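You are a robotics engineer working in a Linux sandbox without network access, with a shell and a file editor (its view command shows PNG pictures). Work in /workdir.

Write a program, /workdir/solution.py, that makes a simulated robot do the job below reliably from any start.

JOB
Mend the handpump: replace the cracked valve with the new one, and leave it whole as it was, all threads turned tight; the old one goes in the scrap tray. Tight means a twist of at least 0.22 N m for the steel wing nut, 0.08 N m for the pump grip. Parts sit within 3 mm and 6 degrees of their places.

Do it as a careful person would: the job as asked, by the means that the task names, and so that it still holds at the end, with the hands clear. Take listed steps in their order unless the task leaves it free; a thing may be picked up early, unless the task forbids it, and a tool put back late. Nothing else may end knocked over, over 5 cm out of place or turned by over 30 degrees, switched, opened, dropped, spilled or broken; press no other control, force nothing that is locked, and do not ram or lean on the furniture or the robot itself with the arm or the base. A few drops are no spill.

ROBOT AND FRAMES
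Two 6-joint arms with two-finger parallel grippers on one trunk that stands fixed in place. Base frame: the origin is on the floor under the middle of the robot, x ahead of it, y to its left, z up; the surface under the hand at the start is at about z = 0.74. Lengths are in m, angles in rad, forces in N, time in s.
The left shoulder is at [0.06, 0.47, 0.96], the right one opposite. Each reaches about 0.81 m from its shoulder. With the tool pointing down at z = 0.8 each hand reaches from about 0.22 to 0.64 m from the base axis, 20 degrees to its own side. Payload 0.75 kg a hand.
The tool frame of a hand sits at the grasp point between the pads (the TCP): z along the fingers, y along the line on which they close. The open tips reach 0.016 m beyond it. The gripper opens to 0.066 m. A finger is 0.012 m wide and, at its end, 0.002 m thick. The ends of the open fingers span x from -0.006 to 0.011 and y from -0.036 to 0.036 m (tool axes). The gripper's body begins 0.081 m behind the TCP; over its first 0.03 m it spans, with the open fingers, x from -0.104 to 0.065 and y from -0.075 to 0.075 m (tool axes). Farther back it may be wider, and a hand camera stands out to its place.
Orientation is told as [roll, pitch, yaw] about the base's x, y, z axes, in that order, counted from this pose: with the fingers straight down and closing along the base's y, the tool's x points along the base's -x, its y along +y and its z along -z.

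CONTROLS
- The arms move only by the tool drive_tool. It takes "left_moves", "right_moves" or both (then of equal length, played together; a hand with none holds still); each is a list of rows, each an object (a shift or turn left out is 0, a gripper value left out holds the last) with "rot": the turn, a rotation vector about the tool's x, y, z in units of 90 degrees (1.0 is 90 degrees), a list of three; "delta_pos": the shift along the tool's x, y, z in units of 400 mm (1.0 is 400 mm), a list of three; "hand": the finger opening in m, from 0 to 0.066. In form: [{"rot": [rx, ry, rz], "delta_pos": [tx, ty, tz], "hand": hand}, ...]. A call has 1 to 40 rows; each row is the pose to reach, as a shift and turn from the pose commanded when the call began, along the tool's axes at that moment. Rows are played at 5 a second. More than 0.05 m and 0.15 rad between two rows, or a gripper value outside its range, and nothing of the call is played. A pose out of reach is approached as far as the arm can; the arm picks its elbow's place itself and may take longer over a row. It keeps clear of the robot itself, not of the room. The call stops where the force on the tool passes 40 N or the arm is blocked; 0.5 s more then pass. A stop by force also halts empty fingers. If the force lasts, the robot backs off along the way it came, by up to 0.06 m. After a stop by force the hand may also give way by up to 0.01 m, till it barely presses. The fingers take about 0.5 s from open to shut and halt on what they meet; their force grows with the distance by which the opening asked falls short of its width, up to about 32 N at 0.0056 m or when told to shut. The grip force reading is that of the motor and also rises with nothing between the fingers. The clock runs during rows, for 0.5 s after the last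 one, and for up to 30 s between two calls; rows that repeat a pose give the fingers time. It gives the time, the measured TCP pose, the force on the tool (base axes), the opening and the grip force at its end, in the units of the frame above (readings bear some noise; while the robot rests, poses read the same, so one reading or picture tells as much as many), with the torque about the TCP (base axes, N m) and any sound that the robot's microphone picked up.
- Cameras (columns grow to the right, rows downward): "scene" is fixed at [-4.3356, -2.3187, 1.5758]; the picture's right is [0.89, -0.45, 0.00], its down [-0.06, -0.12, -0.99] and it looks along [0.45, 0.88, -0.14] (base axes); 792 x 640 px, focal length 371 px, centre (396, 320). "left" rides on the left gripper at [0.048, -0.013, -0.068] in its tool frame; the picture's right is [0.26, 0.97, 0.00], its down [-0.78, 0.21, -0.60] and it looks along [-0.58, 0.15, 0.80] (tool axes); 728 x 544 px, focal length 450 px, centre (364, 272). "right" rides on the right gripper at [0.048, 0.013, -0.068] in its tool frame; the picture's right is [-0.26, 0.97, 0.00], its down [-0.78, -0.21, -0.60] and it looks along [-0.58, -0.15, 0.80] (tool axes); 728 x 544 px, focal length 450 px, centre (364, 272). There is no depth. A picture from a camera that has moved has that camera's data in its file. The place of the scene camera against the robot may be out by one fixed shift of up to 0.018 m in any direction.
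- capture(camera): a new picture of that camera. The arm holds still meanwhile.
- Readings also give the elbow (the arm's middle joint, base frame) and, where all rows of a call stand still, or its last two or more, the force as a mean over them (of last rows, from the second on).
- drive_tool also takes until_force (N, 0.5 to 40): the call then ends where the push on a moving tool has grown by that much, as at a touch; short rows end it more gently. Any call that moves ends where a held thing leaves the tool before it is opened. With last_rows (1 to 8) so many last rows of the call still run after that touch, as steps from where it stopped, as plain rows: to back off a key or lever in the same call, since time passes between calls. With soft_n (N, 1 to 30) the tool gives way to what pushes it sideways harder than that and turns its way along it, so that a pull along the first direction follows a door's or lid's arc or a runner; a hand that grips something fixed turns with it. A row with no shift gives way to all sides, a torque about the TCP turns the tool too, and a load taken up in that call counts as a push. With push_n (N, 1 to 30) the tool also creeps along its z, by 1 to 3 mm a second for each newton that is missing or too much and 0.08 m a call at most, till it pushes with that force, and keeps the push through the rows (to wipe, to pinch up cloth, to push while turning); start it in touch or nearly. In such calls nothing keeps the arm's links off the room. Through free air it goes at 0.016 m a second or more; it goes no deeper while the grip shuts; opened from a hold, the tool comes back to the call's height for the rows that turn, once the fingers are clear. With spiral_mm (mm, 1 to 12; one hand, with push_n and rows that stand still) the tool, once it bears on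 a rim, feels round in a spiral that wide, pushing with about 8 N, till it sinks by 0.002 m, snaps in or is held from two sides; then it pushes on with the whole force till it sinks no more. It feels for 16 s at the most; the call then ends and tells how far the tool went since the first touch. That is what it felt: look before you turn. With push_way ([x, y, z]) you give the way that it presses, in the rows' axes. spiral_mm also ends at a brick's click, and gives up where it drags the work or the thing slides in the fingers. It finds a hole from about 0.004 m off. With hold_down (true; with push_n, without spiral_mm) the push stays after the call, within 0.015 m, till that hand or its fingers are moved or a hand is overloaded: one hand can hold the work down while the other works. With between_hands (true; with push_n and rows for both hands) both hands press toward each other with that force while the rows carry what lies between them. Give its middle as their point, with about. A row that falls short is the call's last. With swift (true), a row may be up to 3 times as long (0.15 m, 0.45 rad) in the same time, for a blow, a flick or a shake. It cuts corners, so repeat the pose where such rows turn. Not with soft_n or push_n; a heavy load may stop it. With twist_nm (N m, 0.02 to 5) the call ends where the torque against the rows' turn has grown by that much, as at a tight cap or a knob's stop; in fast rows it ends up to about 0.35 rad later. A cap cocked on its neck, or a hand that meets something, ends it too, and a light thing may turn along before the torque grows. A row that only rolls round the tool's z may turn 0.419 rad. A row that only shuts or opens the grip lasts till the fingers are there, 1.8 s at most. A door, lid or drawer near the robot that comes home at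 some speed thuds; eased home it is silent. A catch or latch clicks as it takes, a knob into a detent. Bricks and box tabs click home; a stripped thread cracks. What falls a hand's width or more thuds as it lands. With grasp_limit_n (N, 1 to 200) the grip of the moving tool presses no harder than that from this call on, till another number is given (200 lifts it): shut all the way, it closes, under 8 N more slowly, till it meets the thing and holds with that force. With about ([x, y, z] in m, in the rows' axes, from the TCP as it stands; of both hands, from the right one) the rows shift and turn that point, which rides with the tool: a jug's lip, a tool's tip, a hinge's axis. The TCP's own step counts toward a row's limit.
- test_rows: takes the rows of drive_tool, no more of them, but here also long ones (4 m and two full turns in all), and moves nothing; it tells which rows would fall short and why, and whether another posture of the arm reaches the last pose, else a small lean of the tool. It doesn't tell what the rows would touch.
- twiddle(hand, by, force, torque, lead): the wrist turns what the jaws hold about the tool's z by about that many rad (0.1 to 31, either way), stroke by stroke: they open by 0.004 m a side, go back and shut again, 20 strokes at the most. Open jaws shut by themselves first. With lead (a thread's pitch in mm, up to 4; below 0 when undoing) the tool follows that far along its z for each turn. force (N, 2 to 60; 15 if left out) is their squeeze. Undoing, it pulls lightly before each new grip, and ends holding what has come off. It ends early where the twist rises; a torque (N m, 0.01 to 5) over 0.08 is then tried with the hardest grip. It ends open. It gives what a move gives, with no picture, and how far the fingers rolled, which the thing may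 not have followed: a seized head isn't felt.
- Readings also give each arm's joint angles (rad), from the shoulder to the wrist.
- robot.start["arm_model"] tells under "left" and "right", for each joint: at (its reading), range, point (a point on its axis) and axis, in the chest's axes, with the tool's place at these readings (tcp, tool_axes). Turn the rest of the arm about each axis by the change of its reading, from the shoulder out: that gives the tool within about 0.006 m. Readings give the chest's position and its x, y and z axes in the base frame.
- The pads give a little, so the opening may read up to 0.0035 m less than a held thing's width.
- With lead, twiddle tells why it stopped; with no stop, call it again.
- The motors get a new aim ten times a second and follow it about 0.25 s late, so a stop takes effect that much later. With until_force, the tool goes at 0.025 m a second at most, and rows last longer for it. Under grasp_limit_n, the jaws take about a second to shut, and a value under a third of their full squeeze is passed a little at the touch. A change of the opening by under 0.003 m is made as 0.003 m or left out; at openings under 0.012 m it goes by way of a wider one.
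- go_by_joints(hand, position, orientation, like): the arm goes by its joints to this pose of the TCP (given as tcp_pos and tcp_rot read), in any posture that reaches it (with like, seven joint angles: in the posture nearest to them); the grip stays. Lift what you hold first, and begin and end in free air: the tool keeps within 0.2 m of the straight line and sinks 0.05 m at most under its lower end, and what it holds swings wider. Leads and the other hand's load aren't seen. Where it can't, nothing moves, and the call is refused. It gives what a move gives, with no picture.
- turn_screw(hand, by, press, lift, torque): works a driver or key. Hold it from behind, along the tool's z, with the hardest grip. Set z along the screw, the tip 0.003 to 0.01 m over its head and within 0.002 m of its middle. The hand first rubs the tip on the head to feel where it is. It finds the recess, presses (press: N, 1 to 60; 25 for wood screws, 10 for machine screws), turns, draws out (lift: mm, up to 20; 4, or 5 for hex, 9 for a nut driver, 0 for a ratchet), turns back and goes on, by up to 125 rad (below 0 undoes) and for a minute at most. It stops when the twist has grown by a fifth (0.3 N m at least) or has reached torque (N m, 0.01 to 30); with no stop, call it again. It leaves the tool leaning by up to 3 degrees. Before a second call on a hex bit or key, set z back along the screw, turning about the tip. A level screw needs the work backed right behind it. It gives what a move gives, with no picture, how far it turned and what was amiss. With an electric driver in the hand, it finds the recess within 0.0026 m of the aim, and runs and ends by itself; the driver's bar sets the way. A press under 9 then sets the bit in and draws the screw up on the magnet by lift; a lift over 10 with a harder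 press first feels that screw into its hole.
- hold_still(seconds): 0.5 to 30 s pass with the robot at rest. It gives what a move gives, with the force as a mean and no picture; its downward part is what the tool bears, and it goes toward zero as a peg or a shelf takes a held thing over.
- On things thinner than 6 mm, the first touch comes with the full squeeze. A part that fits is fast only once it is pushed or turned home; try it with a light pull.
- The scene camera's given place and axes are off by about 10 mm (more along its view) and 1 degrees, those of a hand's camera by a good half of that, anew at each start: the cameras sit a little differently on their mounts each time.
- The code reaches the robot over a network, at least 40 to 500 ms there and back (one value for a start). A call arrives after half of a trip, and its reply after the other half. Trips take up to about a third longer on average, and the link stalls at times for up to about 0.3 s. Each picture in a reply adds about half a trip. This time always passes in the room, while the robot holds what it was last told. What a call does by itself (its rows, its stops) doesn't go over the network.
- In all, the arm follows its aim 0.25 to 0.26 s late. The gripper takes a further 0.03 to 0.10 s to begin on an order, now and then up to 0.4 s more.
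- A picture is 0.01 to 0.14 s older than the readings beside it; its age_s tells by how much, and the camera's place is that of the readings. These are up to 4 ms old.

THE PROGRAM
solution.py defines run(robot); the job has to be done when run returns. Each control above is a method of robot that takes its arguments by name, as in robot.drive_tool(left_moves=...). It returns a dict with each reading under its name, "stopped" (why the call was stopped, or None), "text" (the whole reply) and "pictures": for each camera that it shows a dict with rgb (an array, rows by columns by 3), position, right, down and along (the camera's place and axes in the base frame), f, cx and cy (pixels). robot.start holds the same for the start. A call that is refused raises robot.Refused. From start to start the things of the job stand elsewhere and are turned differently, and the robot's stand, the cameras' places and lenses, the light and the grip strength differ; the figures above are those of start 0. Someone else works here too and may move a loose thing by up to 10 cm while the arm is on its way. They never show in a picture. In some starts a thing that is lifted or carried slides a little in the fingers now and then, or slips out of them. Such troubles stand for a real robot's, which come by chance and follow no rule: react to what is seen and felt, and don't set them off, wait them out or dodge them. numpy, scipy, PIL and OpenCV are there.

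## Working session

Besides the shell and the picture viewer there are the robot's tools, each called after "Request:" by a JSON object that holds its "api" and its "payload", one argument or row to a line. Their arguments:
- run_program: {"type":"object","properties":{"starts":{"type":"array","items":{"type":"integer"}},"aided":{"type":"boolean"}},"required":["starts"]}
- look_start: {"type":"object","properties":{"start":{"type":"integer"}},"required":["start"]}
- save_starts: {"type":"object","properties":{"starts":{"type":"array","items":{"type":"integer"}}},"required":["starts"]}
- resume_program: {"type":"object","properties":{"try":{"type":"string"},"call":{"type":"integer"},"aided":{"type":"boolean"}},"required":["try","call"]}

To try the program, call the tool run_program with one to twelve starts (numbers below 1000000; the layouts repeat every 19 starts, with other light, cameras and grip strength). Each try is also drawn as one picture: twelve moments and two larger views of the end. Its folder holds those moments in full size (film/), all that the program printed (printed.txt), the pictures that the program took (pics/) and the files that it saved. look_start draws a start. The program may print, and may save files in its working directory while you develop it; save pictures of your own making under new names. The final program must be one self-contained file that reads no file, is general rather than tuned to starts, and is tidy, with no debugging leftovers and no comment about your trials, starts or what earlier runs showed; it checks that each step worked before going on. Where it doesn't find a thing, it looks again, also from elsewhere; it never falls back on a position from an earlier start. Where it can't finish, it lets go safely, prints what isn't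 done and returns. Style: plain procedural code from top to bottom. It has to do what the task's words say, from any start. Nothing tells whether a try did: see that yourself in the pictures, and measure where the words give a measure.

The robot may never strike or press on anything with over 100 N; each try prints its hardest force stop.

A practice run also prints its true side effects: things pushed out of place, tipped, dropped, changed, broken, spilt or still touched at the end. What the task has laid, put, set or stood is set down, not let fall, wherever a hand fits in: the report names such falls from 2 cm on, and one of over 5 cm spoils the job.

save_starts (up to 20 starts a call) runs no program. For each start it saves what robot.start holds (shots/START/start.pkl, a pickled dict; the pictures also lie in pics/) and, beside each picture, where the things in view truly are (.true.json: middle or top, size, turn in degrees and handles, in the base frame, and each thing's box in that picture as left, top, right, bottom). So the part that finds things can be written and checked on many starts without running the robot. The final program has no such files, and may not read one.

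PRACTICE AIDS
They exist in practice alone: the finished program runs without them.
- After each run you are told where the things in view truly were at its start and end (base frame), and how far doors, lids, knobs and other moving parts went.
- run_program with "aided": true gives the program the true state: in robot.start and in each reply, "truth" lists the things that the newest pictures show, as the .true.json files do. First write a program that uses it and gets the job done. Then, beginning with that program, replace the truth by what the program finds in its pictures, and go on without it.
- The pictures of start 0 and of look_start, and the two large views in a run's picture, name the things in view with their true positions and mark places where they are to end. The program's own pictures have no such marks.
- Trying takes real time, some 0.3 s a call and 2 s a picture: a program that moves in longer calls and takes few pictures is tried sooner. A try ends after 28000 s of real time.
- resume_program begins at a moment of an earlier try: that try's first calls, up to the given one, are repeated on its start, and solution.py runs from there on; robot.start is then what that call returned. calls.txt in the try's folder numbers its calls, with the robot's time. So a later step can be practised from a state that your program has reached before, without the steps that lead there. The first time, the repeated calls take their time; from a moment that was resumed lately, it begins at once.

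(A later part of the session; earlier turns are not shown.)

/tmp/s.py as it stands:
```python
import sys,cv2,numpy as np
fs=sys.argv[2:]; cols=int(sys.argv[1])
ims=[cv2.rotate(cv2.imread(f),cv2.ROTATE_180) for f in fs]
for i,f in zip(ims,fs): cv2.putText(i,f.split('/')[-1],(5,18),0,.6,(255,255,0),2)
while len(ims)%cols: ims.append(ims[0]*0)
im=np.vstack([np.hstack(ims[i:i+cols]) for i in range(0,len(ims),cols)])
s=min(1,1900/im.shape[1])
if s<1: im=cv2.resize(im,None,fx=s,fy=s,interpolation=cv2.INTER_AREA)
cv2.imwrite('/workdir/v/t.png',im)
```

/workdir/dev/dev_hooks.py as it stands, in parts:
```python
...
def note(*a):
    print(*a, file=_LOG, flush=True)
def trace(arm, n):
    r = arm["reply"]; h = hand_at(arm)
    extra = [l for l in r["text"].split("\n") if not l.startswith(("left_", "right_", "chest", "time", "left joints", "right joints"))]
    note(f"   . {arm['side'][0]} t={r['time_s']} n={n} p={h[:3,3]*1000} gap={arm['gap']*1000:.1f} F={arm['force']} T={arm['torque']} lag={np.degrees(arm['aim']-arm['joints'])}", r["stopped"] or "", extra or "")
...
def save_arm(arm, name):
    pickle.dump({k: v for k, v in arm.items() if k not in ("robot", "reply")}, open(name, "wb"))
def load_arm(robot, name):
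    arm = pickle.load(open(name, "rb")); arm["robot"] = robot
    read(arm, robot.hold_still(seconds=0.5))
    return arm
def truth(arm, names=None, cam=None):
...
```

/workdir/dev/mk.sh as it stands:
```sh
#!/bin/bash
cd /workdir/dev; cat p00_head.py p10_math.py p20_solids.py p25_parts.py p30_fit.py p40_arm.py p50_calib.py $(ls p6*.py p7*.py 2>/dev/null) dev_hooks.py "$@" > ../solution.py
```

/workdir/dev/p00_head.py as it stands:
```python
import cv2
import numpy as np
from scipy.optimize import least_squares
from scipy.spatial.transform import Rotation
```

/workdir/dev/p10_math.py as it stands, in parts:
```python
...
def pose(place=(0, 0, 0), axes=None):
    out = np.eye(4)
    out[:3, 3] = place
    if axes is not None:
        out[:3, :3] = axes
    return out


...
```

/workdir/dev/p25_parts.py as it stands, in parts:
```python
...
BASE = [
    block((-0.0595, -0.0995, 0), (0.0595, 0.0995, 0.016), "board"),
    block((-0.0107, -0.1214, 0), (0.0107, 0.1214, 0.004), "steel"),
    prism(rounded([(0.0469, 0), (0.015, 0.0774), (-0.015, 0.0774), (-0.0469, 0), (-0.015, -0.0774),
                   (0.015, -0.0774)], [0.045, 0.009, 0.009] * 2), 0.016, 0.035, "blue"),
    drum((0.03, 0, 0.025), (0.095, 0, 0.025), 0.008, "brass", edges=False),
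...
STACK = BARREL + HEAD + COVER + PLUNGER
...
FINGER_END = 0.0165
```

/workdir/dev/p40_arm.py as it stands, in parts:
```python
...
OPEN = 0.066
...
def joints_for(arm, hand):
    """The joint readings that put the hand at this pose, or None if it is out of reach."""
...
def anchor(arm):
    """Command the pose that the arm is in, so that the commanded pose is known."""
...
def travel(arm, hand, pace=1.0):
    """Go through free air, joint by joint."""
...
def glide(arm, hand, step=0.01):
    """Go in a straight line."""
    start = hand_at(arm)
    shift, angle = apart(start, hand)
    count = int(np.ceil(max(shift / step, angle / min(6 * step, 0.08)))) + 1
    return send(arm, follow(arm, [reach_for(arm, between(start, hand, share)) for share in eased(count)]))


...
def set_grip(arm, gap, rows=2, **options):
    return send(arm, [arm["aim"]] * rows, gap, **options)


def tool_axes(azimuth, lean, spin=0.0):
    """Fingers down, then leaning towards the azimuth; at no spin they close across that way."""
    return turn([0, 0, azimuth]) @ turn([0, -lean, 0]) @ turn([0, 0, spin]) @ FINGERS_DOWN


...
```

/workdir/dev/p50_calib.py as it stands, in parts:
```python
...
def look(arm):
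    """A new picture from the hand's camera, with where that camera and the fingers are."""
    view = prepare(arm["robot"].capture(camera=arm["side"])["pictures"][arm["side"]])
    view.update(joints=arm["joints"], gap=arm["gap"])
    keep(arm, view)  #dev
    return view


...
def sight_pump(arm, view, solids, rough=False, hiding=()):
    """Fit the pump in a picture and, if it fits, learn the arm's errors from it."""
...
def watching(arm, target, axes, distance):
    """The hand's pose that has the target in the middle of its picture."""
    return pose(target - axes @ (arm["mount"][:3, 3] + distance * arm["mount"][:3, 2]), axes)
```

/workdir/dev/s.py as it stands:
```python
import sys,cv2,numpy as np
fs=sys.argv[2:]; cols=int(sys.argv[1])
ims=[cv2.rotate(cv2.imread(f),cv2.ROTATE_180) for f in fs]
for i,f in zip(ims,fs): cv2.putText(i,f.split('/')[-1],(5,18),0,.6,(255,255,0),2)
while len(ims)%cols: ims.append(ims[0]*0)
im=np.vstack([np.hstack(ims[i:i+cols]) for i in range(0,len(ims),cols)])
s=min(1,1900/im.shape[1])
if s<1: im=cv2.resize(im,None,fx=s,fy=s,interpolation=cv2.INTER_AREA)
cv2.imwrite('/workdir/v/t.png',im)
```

```bash
cd /workdir/runs/; cd $(ls -d 0* | tail -1); pwd; cut -c1-200 log.txt; cd pics; python /workdir/dev/s.py 4 $(ls *left.png | tail -12)
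```

```text
/workdir/runs/015_start4
   . l t=171.4 n=1 p=[-15.86  47.75 232.99] gap=26.6 F=[ 0.3 -0.7 -0.6] T=[ 0.02 -0.03  0.01] lag=[ 0.01 -1.   -0.52 -0.06 -0.11 -0.02]  ['stops so far: 1, the hardest at 41 N']
   . l t=173.8 n=8 p=[  2.28  61.15 216.36] gap=26.6 F=[-4.6  1.  -0.5] T=[-0.04 -0.02  0.08] lag=[-0.37 -0.47 -0.95 -0.28  0.04 -0.19]  ['stops so far: 1, the hardest at 41 N']
   . l t=175.5 n=5 p=[  2.2   62.46 190.24] gap=26.6 F=[ 0.8 -0.8  2.1] T=[ 0.    0.09 -0.03] lag=[-0.22 -0.4  -0.12 -0.24 -0.16  0.35]  ['stops so far: 1, the hardest at 41 N']
   . l t=176.8 n=2 p=[  2.13  63.02 189.96] gap=16.3 F=[-0.4 -0.6  4. ] T=[-0.07  0.   -0.07] lag=[-0.22 -0.39 -0.18 -0.09 -0.13  0.25]  ['stops so far: 1, the hardest at 41 N']
picture 1 (truth)
      TRUTH steel wing nut [0.49, 0.36, 0.92] yaw 48.0 tilt 0 [0.909, 0.931] [0.042, 0.018, 0.022]
   . l t=179.2 n=7 p=[  1.85  62.78 215.66] gap=16.3 F=[-0.4  0.3 -3.1] T=[-0.04 -0.03  0.04] lag=[ 0.25 -1.86 -0.87  0.12 -0.05 -0.46]  ['stops so far: 1, the hardest at 41 N']
picture 2 (truth)
      TRUTH steel wing nut [0.49, 0.36, 0.946] yaw 48.0 tilt 0 [0.935, 0.957] [0.042, 0.018, 0.022]
   . l t=181.6 n=7 p=[-97.91 101.68 216.1 ] gap=16.3 F=[ 3.7 -0.2 -0.3] T=[0.03 0.04 0.05] lag=[-0.22 -1.26 -0.26 -0.11  0.08  0.13]  ['stops so far: 1, the hardest at 41 N']
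   . l t=184.4 n=10 p=[-126.59   99.55   46.52] gap=16.3 F=[ 2.2 -0.6  0.4] T=[0.   0.05 0.03] lag=[ 0.13 -0.39  0.27  0.13 -0.37 -0.72]  ['stops so far: 1, the hardest at 41 N']
picture 3 (truth)
      TRUTH steel wing nut [0.36, 0.399, 0.777] yaw 0.0 tilt 0 [0.766, 0.787] [0.042, 0.018, 0.022]
   . l t=186.8 n=7 p=[-127.3    99.51   20.22] gap=16.3 F=[-0.3 -0.4  7.5] T=[0.07 0.07 0.  ] lag=[-0.23 -0.14  0.07 -0.36 -0.26  0.38]  ['stops so far: 1, the hardest at 41 N']
   . l t=188.1 n=2 p=[-128.76   99.92   18.05] gap=26.4 F=[-1.   0.2  0.8] T=[-0.03  0.01 -0.03] lag=[-0.21 -0.54  0.07 -0.35 -0.29  0.38]  ['stops so far: 1, the hardest at 41 N']
   . l t=189.6 n=4 p=[-126.38   99.51   66.69] gap=26.4 F=[-0.3 -0.1 -2.3] T=[-0.04 -0.06 -0.02] lag=[ 0.11 -1.44 -0.41  0.16 -0.26 -0.23]  ['stops so far: 1, the hardest at 41 N']
picture 4 (truth)
      TRUTH steel wing nut [0.359, 0.399, 0.751] yaw 0.0 tilt 0 [0.74, 0.762] [0.042, 0.018, 0.022]
   . l t=192.3 n=9 p=[-116.78   47.78  276.62] gap=26.4 F=[ 0.2  0.2 -1.8] T=[-0.02 -0.04 -0.05] lag=[ 0.08 -1.4  -0.74 -0.02  0.1   0.1 ]  ['stops so far: 1, the hardest at 41 N']
   . l t=194.3 n=6 p=[ -1.64 -59.66 258.27] gap=26.4 F=[-4.1  2.1 -0.9] T=[-0.05  0.05  0.04] lag=[ 0.23 -0.59 -0.79  0.02 -0.36 -0.61]  ['stops so far: 1, the hardest at 41 N']
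q [0.49 0.33 1.59 0.01 0.97 0.23] start -0.745569635994713
   . l t=196.4 n=7 p=[ -0.77 -59.97 258.74] gap=26.4 F=[-2.1  1.5 -0.9] T=[0.01 0.01 0.03] lag=[ 0.19 -0.59 -0.73  0.18 -0.27 -0.83]  ['stops so far: 1, the hardest at 41 N']
   . l t=198.3 n=6 p=[ -2.09 -61.15 211.06] gap=26.4 F=[ 0.3 -0.3  1.6] T=[0.   0.03 0.02] lag=[-0.45 -0.47 -0.06  0.09 -0.21 -0.21]  ['stops so far: 1, the hardest at 41 N']
   . l t=203.3 n=21 p=[ -3.3  -57.2  182.72] gap=26.2 F=[-1.5  1.4  1.3] T=[-0.03  0.04 -0.1 ] lag=[-0.11 -0.72 -0.42 -0.26 -0.46  0.55]  ['stops so far: 1, the hardest at 41 N']
picture 5 (truth)
      TRUTH steel wing nut [0.359, 0.399, 0.751] yaw 0.0 tilt 0 [0.74, 0.762] [0.042, 0.018, 0.022]
      TRUTH steel wing nut [0.49, 0.24, 0.913] yaw 95.0 tilt 0 [0.903, 0.924] [0.042, 0.018, 0.022]
      TRUTH pump grip [0.49, 0.3, 0.948] yaw -90.0 tilt 0 [0.932, 0.965] [0.022, 0.09, 0.033]
   . l t=206.6 n=11 p=[ -3.05 -60.54 207.33] gap=26.0 F=[-1.5  0.6 -1.9] T=[ 0.02 -0.02  0.04] lag=[ 0.22 -1.55 -0.82 -0.09 -0.31 -0.67]  ['stops so far: 1, the hardest at 41 N']
   . l t=209.7 n=12 p=[ -3.3  -57.24 183.06] gap=26.2 F=[-2.2  0.8  0.3] T=[-0.05  0.   -0.04] lag=[-0.13 -0.57 -0.76 -0.2   0.04  0.72]  ['stops so far: 1, the hardest at 41 N']
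picture 6 (truth)
      TRUTH steel wing nut [0.359, 0.399, 0.751] yaw 0.0 tilt 0 [0.74, 0.762] [0.042, 0.018, 0.022]
      TRUTH steel wing nut [0.49, 0.24, 0.914] yaw -85.0 tilt 0 [0.903, 0.925] [0.042, 0.018, 0.022]
      TRUTH pump grip [0.49, 0.3, 0.948] yaw -90.0 tilt 0 [0.932, 0.965] [0.022, 0.09, 0.033]
   . l t=213.0 n=11 p=[ -2.79 -59.81 207.05] gap=26.0 F=[ 0.3 -0.3 -2.5] T=[-0.01 -0.03  0.02] lag=[ 0.31 -1.59 -0.92 -0.09 -0.19 -0.8 ]  ['stops so far: 1, the hardest at 41 N']
   . l t=216.1 n=12 p=[ -3.5  -58.97 185.2 ] gap=26.2 F=[-0.5  0.7  1.7] T=[ 0.04  0.06 -0.07] lag=[ 0.16 -0.52 -0.55  0.14 -0.14  0.83]  ['stops so far: 1, the hardest at 41 N']
   . l t=218.9 n=10 p=[ -1.68 -59.59 209.7 ] gap=26.0 F=[-0.9  0.9 -1.4] T=[0.   0.   0.02] lag=[-0.24 -1.47 -0.77  0.02 -0.17 -0.59]  ['stops so far: 1, the hardest at 41 N']
   . l t=222.0 n=12 p=[ -3.35 -58.69 185.03] gap=26.2 F=[-0.9  0.2  2.6] T=[ 0.11  0.04 -0.1 ] lag=[ 0.29 -0.73 -0.33 -0.13 -0.41  1.01]  ['stops so far: 1, the hardest at 41 N']
   . l t=224.7 n=10 p=[ -1.07 -60.37 209.4 ] gap=26.0 F=[ 2.5 -2.7 -0.5] T=[0.02 0.04 0.02] lag=[-0.24 -1.65 -0.67 -0.09 -0.02 -0.57]  ['stops so far: 1, the hardest at 41 N']
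   . l t=227.8 n=12 p=[ -3.43 -58.75 185.81] gap=26.2 F=[-0.8  1.   1.3] T=[ 0.04  0.09 -0.06] lag=[ 0.19 -0.64 -0.48  0.13 -0.24  0.72]  ['stops so far: 1, the hardest at 41 N']
   . l t=230.5 n=10 p=[ -1.47 -60.2  209.42] gap=26.0 F=[ 2.2 -0.8 -1. ] T=[0.   0.02 0.02] lag=[-0.28 -1.66 -0.77 -0.   -0.01 -0.71]  ['stops so far: 1, the hardest at 41 N']
   . l t=234.0 n=14 p=[ -3.46 -58.13 186.74] gap=26.2 F=[-2.4  1.5  1.2] T=[ 0.03 -0.01 -0.08] lag=[ 0.31 -0.55 -0.55 -0.04 -0.23  0.94]  ['stops so far: 1, the hardest at 41 N']
picture 7 (truth)
      TRUTH steel wing nut [0.359, 0.399, 0.751] yaw 0.0 tilt 0 [0.74, 0.762] [0.042, 0.018, 0.022]
      TRUTH steel wing nut [0.49, 0.24, 0.916] yaw -86.0 tilt 0 [0.906, 0.927] [0.042, 0.018, 0.022]
      TRUTH pump grip [0.49, 0.3, 0.948] yaw -90.0 tilt 0 [0.932, 0.965] [0.022, 0.09, 0.033]
   . l t=237.0 n=10 p=[ -2.4  -60.51 211.41] gap=26.0 F=[-1.1 -0.1 -1.4] T=[-0.03 -0.02  0.02] lag=[ 0.23 -1.41 -0.89  0.   -0.06 -0.82]  ['stops so far: 1, the hardest at 41 N']
   . l t=240.1 n=12 p=[ -3.8  -58.3  192.45] gap=26.6 F=[-8.4  2.2 10.9] T=[ 0.25  0.02 -0.13] lag=[-0.33  0.02 -0.44 -0.03 -0.54  0.96]  ['stops so far: 1, the hardest at 41 N']
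   . l t=242.8 n=10 p=[ -1.03 -59.61 210.47] gap=26.0 F=[ 0.9 -0.1 -1.6] T=[-0.04  0.07  0.07] lag=[-0.19 -1.7  -0.76 -0.02  0.01 -0.6 ]  ['stops so far: 1, the hardest at 41 N']
   . l t=246.3 n=14 p=[ -3.55 -58.98 188.04] gap=26.1 F=[-2.3  3.   1. ] T=[ 0.01  0.07 -0.07] lag=[ 0.25 -0.59 -0.47 -0.13 -0.24  0.76]  ['stops so far: 1, the hardest at 41 N']
   . l t=249.1 n=10 p=[ -0.33 -59.96 213.2 ] gap=26.0 F=[ 3.5 -2.5 -0.3] T=[0.04 0.07 0.01] lag=[-0.12 -1.58 -0.55 -0.19 -0.05 -0.41]  ['stops so far: 1, the hardest at 41 N']
   . l t=252.2 n=12 p=[ -3.56 -58.46 188.9 ] gap=26.2 F=[-2.2  1.1  1.1] T=[ 0.09  0.06 -0.06] lag=[ 0.32 -0.5  -0.57 -0.18 -0.18  1.15]  ['stops so far: 1, the hardest at 41 N']
   . l t=254.9 n=10 p=[ -0.71 -61.31 212.98] gap=26.0 F=[ 3.3 -0.9 -0.3] T=[-0.05  0.04  0.05] lag=[ 0.25 -1.65 -0.63  0.02  0.14 -0.83]  ['stops so far: 1, the hardest at 41 N']
   . l t=258.4 n=14 p=[ -4.18 -58.46 194.48] gap=26.6 F=[-6.7  2.2 11.1] T=[ 0.24 -0.02 -0.08] lag=[-0.34 -0.01 -0.34 -0.12 -0.76  0.99]  ['stops so far: 1, the hardest at 41 N']
   . l t=261.1 n=10 p=[ -1.49 -60.02 212.19] gap=26.0 F=[ 0.3  0.7 -1.7] T=[-0.01  0.07  0.07] lag=[-0.21 -1.66 -0.84 -0.13  0.06 -0.7 ]  ['stops so far: 1, the hardest at 41 N']
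   . l t=264.2 n=12 p=[ -4.25 -58.78 194.71] gap=26.7 F=[-7.3  4.4 11.6] T=[ 0.3   0.01 -0.09] lag=[ 0.05 -0.15 -0.2   0.35 -0.95  0.85]  ['stops so far: 1, the hardest at 41 N']
   . l t=266.9 n=10 p=[ -2.19 -60.5  211.79] gap=26.0 F=[ 2.  -1.4 -1.3] T=[-0.03  0.05  0.07] lag=[-0.34 -1.77 -0.84 -0.05 -0.05 -0.71]  ['stops so far: 1, the hardest at 41 N']
   . l t=270.4 n=14 p=[ -2.71 -56.74 190.21] gap=26.0 F=[-2.5  1.4 -0.1] T=[ 0.02 -0.03 -0.03] lag=[-0.08 -0.59 -0.53 -0.12 -0.26  0.85]  ['stops so far: 1, the hardest at 41 N']
picture 8 (truth)
      TRUTH steel wing nut [0.359, 0.399, 0.751] yaw 0.0 tilt 0 [0.74, 0.762] [0.042, 0.018, 0.022]
      TRUTH steel wing nut [0.49, 0.24, 0.92] yaw -83.0 tilt 0 [0.909, 0.931] [0.042, 0.018, 0.022]
      TRUTH pump grip [0.49, 0.3, 0.948] yaw -90.0 tilt 0 [0.932, 0.965] [0.022, 0.09, 0.033]
   . l t=273.7 n=11 p=[ -1.61 -60.3  214.13] gap=26.0 F=[-0.1 -0.5 -0.9] T=[-0.05 -0.02  0.02] lag=[ 0.32 -1.59 -0.83 -0.05  0.05 -0.5 ]  ['stops so far: 1, the hardest at 41 N']
   . l t=277.2 n=14 p=[ -2.17 -59.54 192.24] gap=26.0 F=[-1.4 -0.1  0.5] T=[-0.02 -0.02 -0.01] lag=[ 0.24 -0.51 -0.39 -0.04  0.04  0.73]  ['stops so far: 1, the hardest at 41 N']
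picture 9 (truth)
      TRUTH steel wing nut [0.359, 0.399, 0.751] yaw 0.0 tilt 0 [0.74, 0.762] [0.042, 0.018, 0.022]
      TRUTH steel wing nut [0.49, 0.24, 0.92] yaw 99.0 tilt 0 [0.909, 0.931] [0.042, 0.018, 0.022]
      TRUTH pump grip [0.49, 0.3, 0.948] yaw -90.0 tilt 0 [0.932, 0.965] [0.022, 0.09, 0.033]
   . l t=280.2 n=10 p=[ -1.21 -59.66 213.24] gap=26.0 F=[ 2.2 -1.4 -0.4] T=[-0.03  0.08  0.01] lag=[-0.17 -1.76 -0.79 -0.1   0.02 -0.63]  ['stops so far: 1, the hardest at 41 N']
picture 10 (truth)
      TRUTH steel wing nut [0.359, 0.399, 0.751] yaw 0.0 tilt 0 [0.74, 0.762] [0.042, 0.018, 0.022]
      TRUTH steel wing nut [0.49, 0.24, 0.92] yaw 99.0 tilt 0 [0.909, 0.931] [0.042, 0.018, 0.022]
      TRUTH pump grip [0.49, 0.3, 0.948] yaw -90.0 tilt 0 [0.932, 0.965] [0.022, 0.09, 0.033]
```

View /workdir/v/t.png

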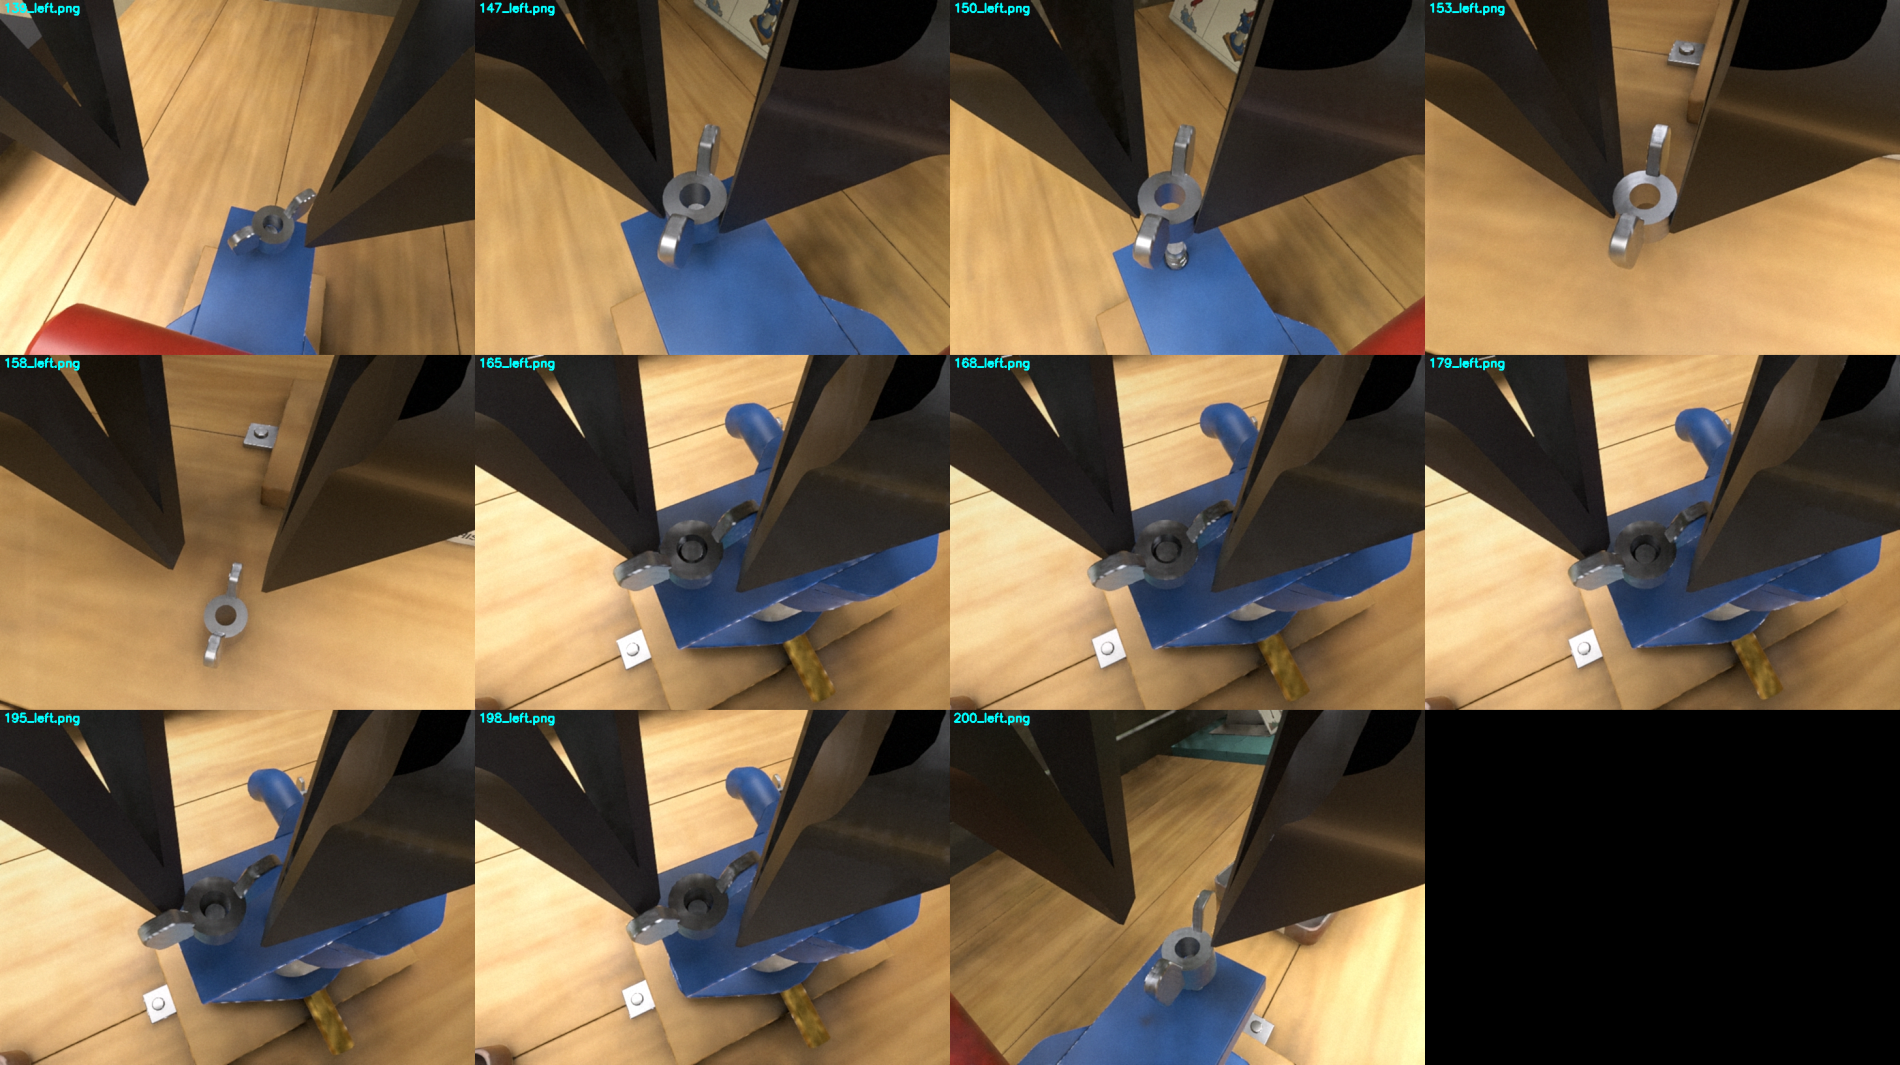

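```bash
cd /workdir/dev; tail -1 ../runs/015_start4/calls.txt; sed -i 's/"time", "left joints"/"time", "stops so far", "left joints"/' dev_hooks.py; cat > x2.py <<'E'
TIP=np.array([.003,0,FINGER_END])
def at_tip(place,axes): return pose(np.asarray(place)-axes@TIP,axes)
def run(robot):
    L=load_arm(robot,'/workdir/runs/015_start4/L.pkl'); anchor(L)
    ax=tool_axes(np.radians(-81),.2)
    travel(L,at_tip([0,-.06,.2],ax),1.5)
    glide(L,at_tip([0,-.06,.169+.004],ax),.008)
    set_grip(L,0)
    glide(L,at_tip([0,-.06,.25],ax),.008)
    truth(L,['nut'])
    ax=tool_axes(np.radians(-20),.2)
    travel(L,at_tip([-.13,.02,.25],ax),1.5)
    glide(L,at_tip([-.13,.02,.02],ax),.025)
    glide(L,at_tip([-.13,.02,.003],ax),.005)
    set_grip(L,.026)
    glide(L,at_tip([-.13,.02,.2],ax),.03)
    set_grip(L,OPEN,1)
    truth(L,['nut'])
    travel(L,pose([-.05,.16,.25],tool_axes(-.7,.5)),1.5)
    ax=tool_axes(np.radians(-80),np.radians(75))
    def side(back,z): return pose(np.array([0,0,z])-ax[:,2]*.005+back*np.array([-np.cos(np.radians(80)),np.sin(np.radians(80)),0]),ax)
    note(joints_for(L,side(.13,.12)),joints_for(L,side(0,.095)),joints_for(L,side(0,.25)))
    travel(L,side(.14,.13),1)
    sight_pump(L,look(L),BASE+STACK)
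    glide(L,side(.08,.095),.02)
    sight_pump(L,look(L),BASE+STACK)
    glide(L,side(.035,.095),.015)
    sight_pump(L,look(L),BASE+STACK)
    glide(L,side(.0,.095),.008)
    truth(L,['pump','spout'])
    save_arm(L,'L0.pkl')
    set_grip(L,0)
    truth(L,['pump','spout'])
    L['load']=1.0
    glide(L,side(.0,.12),.005)
    truth(L,['pump','spout'])
    glide(L,side(.0,.16),.005)
    truth(L,['pump','spout','valve','cage'])
    glide(L,side(.0,.26),.01)
    truth(L,['pump','spout','valve','cage'])
    save_arm(L,'L.pkl')
E
./mk.sh x2.py
```

```text
164 280.4 s capture
```

Request:
{"api": "resume_program", "payload": {
  "try": "015_start4",
  "call": 164,
  "aided": true
}}

```text
start 4: the program ran to its end; ended at 328 s after 31 calls; force stops 0; side effects: lp barrel is still touched; picture: runs/016_start4/film.png
truly, at the start (base frame, m): new valve middle [0.296, 0.049, 0.751], turned 68.0 degrees; pump barrel middle [0.49, 0.3, 0.82], turned -90.0 degrees; spout head middle [0.467, 0.3, 0.875], turned -90.0 degrees; pump cover middle [0.49, 0.3, 0.903], turned -90.0 degrees; steel wing nut middle [0.49, 0.36, 0.913], turned -90.0 degrees; steel wing nut middle [0.49, 0.24, 0.913], turned -90.0 degrees; pump grip middle [0.49, 0.3, 0.948], turned -90.0 degrees
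truly, at the end (base frame, m): new valve middle [0.296, 0.049, 0.751], turned 68.0 degrees; valve cage middle [0.49, 0.3, 0.794], turned -90.0 degrees; pump barrel middle [0.488, 0.3, 0.984], turned -91.0 degrees; spout head middle [0.465, 0.3, 1.04], turned -90.0 degrees; pump cover middle [0.488, 0.299, 1.068], turned -90.0 degrees; steel wing nut middle [0.359, 0.399, 0.751], turned 0.0 degrees; steel wing nut middle [0.37, 0.316, 0.751], turned 158.0 degrees; pump grip middle [0.488, 0.299, 1.095], turned -86.0 degrees; scrap tray middle [0.534, 0.034, 0.755], turned 171.0 degrees; crusher crank middle [0.539, -0.512, 0.773], turned -2.0 degrees
```

```bash
cd /workdir/runs/; cd $(ls -d 0* | tail -1); pwd; cut -c1-200 log.txt; cd pics; python /workdir/dev/s.py 4 $(ls *left.png | tail -12)
```

```text
/workdir/runs/016_start4
   . l t=284.1 n=4 p=[ -0.3  -59.08 216.84] gap=26.0 F=[-4.5  0.8 -0.4] T=[ 0.03 -0.03  0.03] lag=[-0.33 -0.34 -1.18  0.44  0.25 -0.32]  
   . l t=285.8 n=5 p=[  0.34 -59.12 190.77] gap=26.0 F=[ 0.1 -0.2  1.9] T=[0.02 0.04 0.04] lag=[-0.25 -0.3  -0.33  0.31  0.05 -0.15]  
   . l t=287.1 n=2 p=[ -0.38 -59.36 190.12] gap=16.3 F=[-1.5  1.1  2.4] T=[ 0.09 -0.06  0.03] lag=[-0.16 -0.38 -0.37 -0.08 -0.08  0.08]  
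   . l t=290.1 n=11 p=[  0.54 -57.31 264.77] gap=16.3 F=[-0.2  0.5 -1.4] T=[-0.01 -0.07 -0.01] lag=[-0.14 -1.84 -1.24  0.21  0.22  0.13]  
picture 1 (truth)
      TRUTH steel wing nut [0.491, 0.242, 0.995] yaw 99.0 tilt 1 [0.984, 1.006] [0.042, 0.018, 0.022]
   . l t=293.5 n=12 p=[-130.19   20.49  266.35] gap=16.3 F=[ 3.4 -0.3  0.2] T=[ 0.01  0.05 -0.01] lag=[ 0.28 -0.99 -0.47  0.01  0.16  0.56]  
   . l t=296.4 n=11 p=[-131.72   20.96   35.5 ] gap=16.3 F=[1.2 1.4 0.8] T=[ 0.01  0.04 -0.02] lag=[ 0.19 -0.36 -0.23  0.52  0.07 -0.42]  
   . l t=298.1 n=5 p=[-121.66   15.78   29.47] gap=16.3 F=[-10.    3.7  18. ] T=[-0.77 -2.33  0.2 ] lag=[-0.26  1.09 -0.29 -0.16  0.38 -0.26]  
   . l t=300.2 n=2 p=[-120.85   16.18   30.05] gap=26.4 F=[ 0.   0.6 -1. ] T=[ 0.   -0.03 -0.02] lag=[-0.28  1.17 -0.28  0.8   0.41 -1.08]  
   . l t=302.5 n=8 p=[-130.62   20.4   215.07] gap=26.4 F=[-0.4 -0.3 -2.3] T=[-0.01 -0.03  0.06] lag=[-0.26 -1.22 -1.2   0.15  0.35 -0.1 ]  
   . l t=303.6 n=1 p=[-130.86   20.37  216.25] gap=66.0 F=[-0.4 -0.9 -2.8] T=[ 0.   -0.07  0.04] lag=[-0.1  -1.18 -0.98 -0.21 -0.06  0.27]  
picture 2 (truth)
      TRUTH steel wing nut [0.37, 0.316, 0.751] yaw 158.0 tilt 0 [0.74, 0.762] [0.042, 0.018, 0.022]
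   . l t=305.9 n=7 p=[-50.52 159.37 250.5 ] gap=66.0 F=[-2.6 -1.2 -0.8] T=[ 0.03 -0.01  0.03] lag=[-0.41 -0.12 -1.    0.39 -0.27 -0.43]  
[-0.42  0.67  1.87  1.32  1.47 -2.62] [-0.1   0.72  1.89  1.61  1.29 -2.66] [-0.1   0.34  1.88  1.5   1.33 -2.25]
   . l t=310.3 n=18 p=[-25.36 142.28 132.27] gap=66.0 F=[-3.  -1.5  1.5] T=[0.02 0.04 0.01] lag=[-0.38 -0.13 -0.76  0.53  0.54 -0.5 ]  
picture 3 left t=310.3
sight 0.51 181 off [-0.52  1.24  3.1 ] 0.88
   . l t=312.4 n=5 p=[-15.81  84.39  97.42] gap=66.0 F=[0.4 0.3 0.7] T=[-0.04  0.05 -0.08] lag=[ 0.44 -0.26  0.11  0.78 -0.05 -0.72]  
picture 4 left t=312.4
sight 0.59 260 off [ 0.21 -0.66 -3.16] 1.1
   . l t=314.6 n=5 p=[-8.19 39.   96.27] gap=66.0 F=[0.2 0.8 0.8] T=[ 0.   -0.06 -0.1 ] lag=[ 0.29 -0.31 -0.26  0.28  0.25  0.45]  
picture 5 left t=314.6
sight 0.64 288 off [ 0.97 -1.2  -0.71] 1.11
   . l t=317.6 n=6 p=[-1.78  5.09 96.94] gap=66.0 F=[-1.8 -0.2  1.2] T=[ 0.03 -0.06 -0.06] lag=[ 0.35 -0.19 -1.09  0.22  0.29  0.47]  
picture 6 (truth)
      TRUTH pump barrel [0.49, 0.3, 0.82] yaw -90.0 tilt 0 [0.775, 0.865] [0.058, 0.058, 0.09]
      TRUTH spout head [0.467, 0.3, 0.875] yaw -90.0 tilt 0 [0.858, 0.893] [0.142, 0.114, 0.035]
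      TRUTH pump cover [0.491, 0.3, 0.903] yaw -90.0 tilt 0 [0.893, 0.914] [0.148, 0.068, 0.021]
      TRUTH pump grip [0.49, 0.3, 0.948] yaw -85.0 tilt 0 [0.932, 0.965] [0.022, 0.09, 0.033]
   . l t=319.8 n=2 p=[-1.01  4.7  97.17] gap=56.5 F=[-3.7  2.7  3.2] T=[ 0.12  0.11 -0.01] lag=[ 0.29 -0.27 -0.82  0.32  0.23  0.25]  
picture 7 (truth)
      TRUTH pump barrel [0.49, 0.3, 0.82] yaw -90.0 tilt 0 [0.775, 0.865] [0.058, 0.058, 0.09]
      TRUTH spout head [0.467, 0.3, 0.875] yaw -90.0 tilt 0 [0.858, 0.893] [0.142, 0.114, 0.035]
      TRUTH pump cover [0.491, 0.3, 0.903] yaw -90.0 tilt 0 [0.893, 0.914] [0.148, 0.068, 0.021]
      TRUTH pump grip [0.49, 0.3, 0.948] yaw -85.0 tilt 0 [0.932, 0.965] [0.022, 0.09, 0.033]
   . l t=321.9 n=6 p=[ -1.     4.58 122.82] gap=56.5 F=[  4.1   0.3 -11. ] T=[ 0.06 -0.09  0.07] lag=[ 0.26 -2.69 -0.22  0.85  1.14  0.54]  
picture 8 (truth)
      TRUTH pump barrel [0.49, 0.3, 0.845] yaw -91.0 tilt 1 [0.8, 0.891] [0.058, 0.058, 0.09]
      TRUTH spout head [0.467, 0.3, 0.901] yaw -90.0 tilt 1 [0.882, 0.919] [0.142, 0.114, 0.035]
      TRUTH pump cover [0.49, 0.3, 0.929] yaw -90.0 tilt 1 [0.918, 0.94] [0.148, 0.068, 0.021]
      TRUTH pump grip [0.489, 0.299, 0.956] yaw -86.0 tilt 1 [0.939, 0.973] [0.022, 0.09, 0.033]
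   . l t=324.7 n=9 p=[ -2.83   4.36 160.94] gap=56.5 F=[  2.8   0.5 -11.7] T=[ 0.07 -0.05  0.08] lag=[ 0.24 -2.79 -0.45  1.17  1.02  0.25]  
picture 9 (truth)
      TRUTH new valve [0.296, 0.049, 0.751] yaw 68.0 tilt 0 [0.74, 0.763] [0.041, 0.041, 0.023]
      TRUTH pump barrel [0.488, 0.3, 0.884] yaw -91.0 tilt 0 [0.839, 0.929] [0.058, 0.058, 0.09]
      TRUTH spout head [0.466, 0.3, 0.94] yaw -91.0 tilt 0 [0.921, 0.958] [0.142, 0.114, 0.035]
      TRUTH pump cover [0.489, 0.299, 0.967] yaw -90.0 tilt 0 [0.956, 0.979] [0.148, 0.068, 0.021]
      TRUTH pump grip [0.489, 0.299, 0.994] yaw -86.0 tilt 0 [0.978, 1.011] [0.022, 0.09, 0.033]
   . l t=328.0 n=12 p=[ -2.85   4.87 261.87] gap=56.5 F=[  0.2   0.2 -10.7] T=[ 0.06 -0.09  0.08] lag=[-0.31 -2.43 -1.55  1.31  0.86  0.4 ]  
picture 10 (truth)
      TRUTH new valve [0.296, 0.049, 0.751] yaw 68.0 tilt 0 [0.74, 0.763] [0.041, 0.041, 0.023]
      TRUTH pump barrel [0.488, 0.3, 0.984] yaw -91.0 tilt 1 [0.939, 1.029] [0.058, 0.058, 0.09]
      TRUTH spout head [0.465, 0.3, 1.039] yaw -90.0 tilt 1 [1.021, 1.058] [0.142, 0.114, 0.035]
      TRUTH pump cover [0.488, 0.299, 1.068] yaw -90.0 tilt 1 [1.056, 1.079] [0.148, 0.068, 0.021]
      TRUTH pump grip [0.488, 0.299, 1.095] yaw -86.0 tilt 1 [1.078, 1.111] [0.022, 0.09, 0.033]
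```

View /workdir/v/t.png

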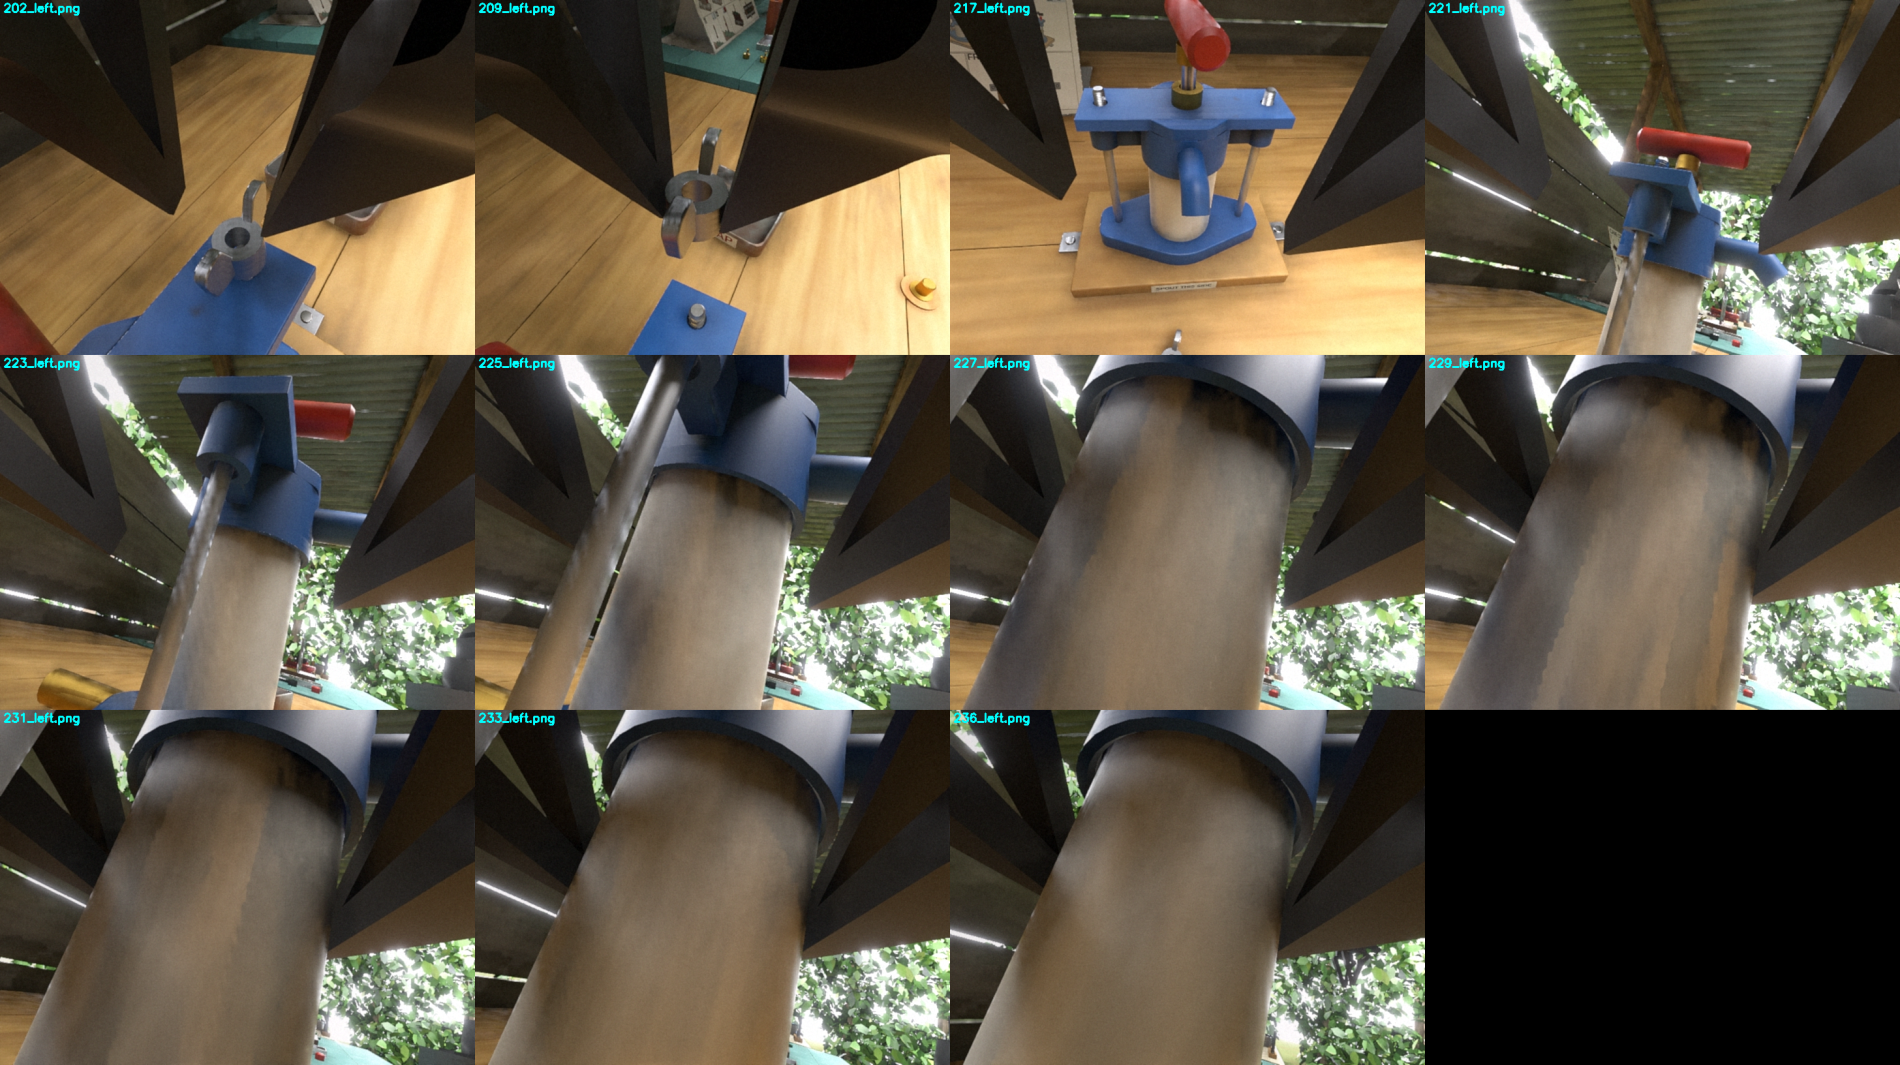

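```bash
cd /workdir/dev; tail -1 ../runs/016_start4/calls.txt; cat > x2.py <<'E'
def run(robot):
    L=load_arm(robot,'/workdir/runs/016_start4/L.pkl'); anchor(L)
    def side(x,y,z,az,back=0):
        ax=tool_axes(np.radians(az),np.radians(75))
        return pose(np.array([x,y,z])-ax[:,2]*.005-back*np.array([np.cos(np.radians(az)),np.sin(np.radians(az)),0]),ax)
    for z in (.26,.1,.06): note(joints_for(L,side(0.02,.22,z,-60)),joints_for(L,side(0.02,.22,z,-60,.1)))
    glide(L,side(0.02,.22,.26,-60),.015)
    glide(L,side(0.02,.22,.075,-60),.015)
    truth(L,['pump','spout'])
    glide(L,side(0.02,.22,.059,-60),.003)
    L['load']=0
    glide(L,side(0.02,.22,.059,-60),.003)
    truth(L,['pump','spout'])
    set_grip(L,OPEN)
    truth(L,['pump','spout'])
    glide(L,side(0.02,.22,.062,-60,.05),.008)
    truth(L,['pump','spout'])
    glide(L,side(0.02,.22,.07,-60,.11),.015)
    truth(L,['pump','spout'])
    glide(L,side(0.02,.22,.28,-60,.13),.03)
    travel(L,watching(L,np.array([0.02,.22,.1]),tool_axes(-.2,.2),.27),1.3)
    truth(L)
    travel(L,watching(L,np.array([0,0,.05]),tool_axes(-.2,.3),.25),1.3)
    truth(L)
    travel(L,watching(L,np.array([0,0,.05]),tool_axes(0,.6),.17),1.3)
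    truth(L,['cage','valve'])
    travel(L,watching(L,np.array([0,0,.05]),tool_axes(0,.3),.15),1.3)
    truth(L,['cage','valve'])
    travel(L,watching(L,np.array([0,0,.05]),tool_axes(0,-.45),.22),1.3)
    truth(L,['cage','valve'])
    save_arm(L,'L.pkl')
E
./mk.sh x2.py
```

```text
195 328.2 s capture
```

Request:
{"api": "resume_program", "payload": {
  "try": "016_start4",
  "call": 195,
  "aided": true
}}

```text
start 4: the program ran to its end; ended at 368 s after 25 calls; force stops 0; side effects: none; picture: runs/017_start4/film.png
truly, at the start (base frame, m): new valve middle [0.296, 0.049, 0.751], turned 68.0 degrees; pump barrel middle [0.49, 0.3, 0.82], turned -90.0 degrees; spout head middle [0.467, 0.3, 0.875], turned -90.0 degrees; pump cover middle [0.49, 0.3, 0.903], turned -90.0 degrees; steel wing nut middle [0.49, 0.36, 0.913], turned -90.0 degrees; steel wing nut middle [0.49, 0.24, 0.913], turned -90.0 degrees; pump grip middle [0.49, 0.3, 0.948], turned -90.0 degrees
truly, at the end (base frame, m): new valve middle [0.296, 0.049, 0.751], turned 68.0 degrees; valve cage middle [0.49, 0.3, 0.794], turned -90.0 degrees; pump barrel middle [0.511, 0.521, 0.785], turned -70.0 degrees; spout head middle [0.49, 0.512, 0.84], turned -68.0 degrees; pump cover middle [0.508, 0.519, 0.868], turned -73.0 degrees; steel wing nut middle [0.359, 0.399, 0.751], turned 0.0 degrees; steel wing nut middle [0.37, 0.316, 0.751], turned 158.0 degrees; pump grip middle [0.507, 0.518, 0.896], turned -70.0 degrees; scrap tray middle [0.534, 0.034, 0.755], turned 171.0 degrees; crusher crank middle [0.539, -0.512, 0.773], turned -2.0 degrees
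```

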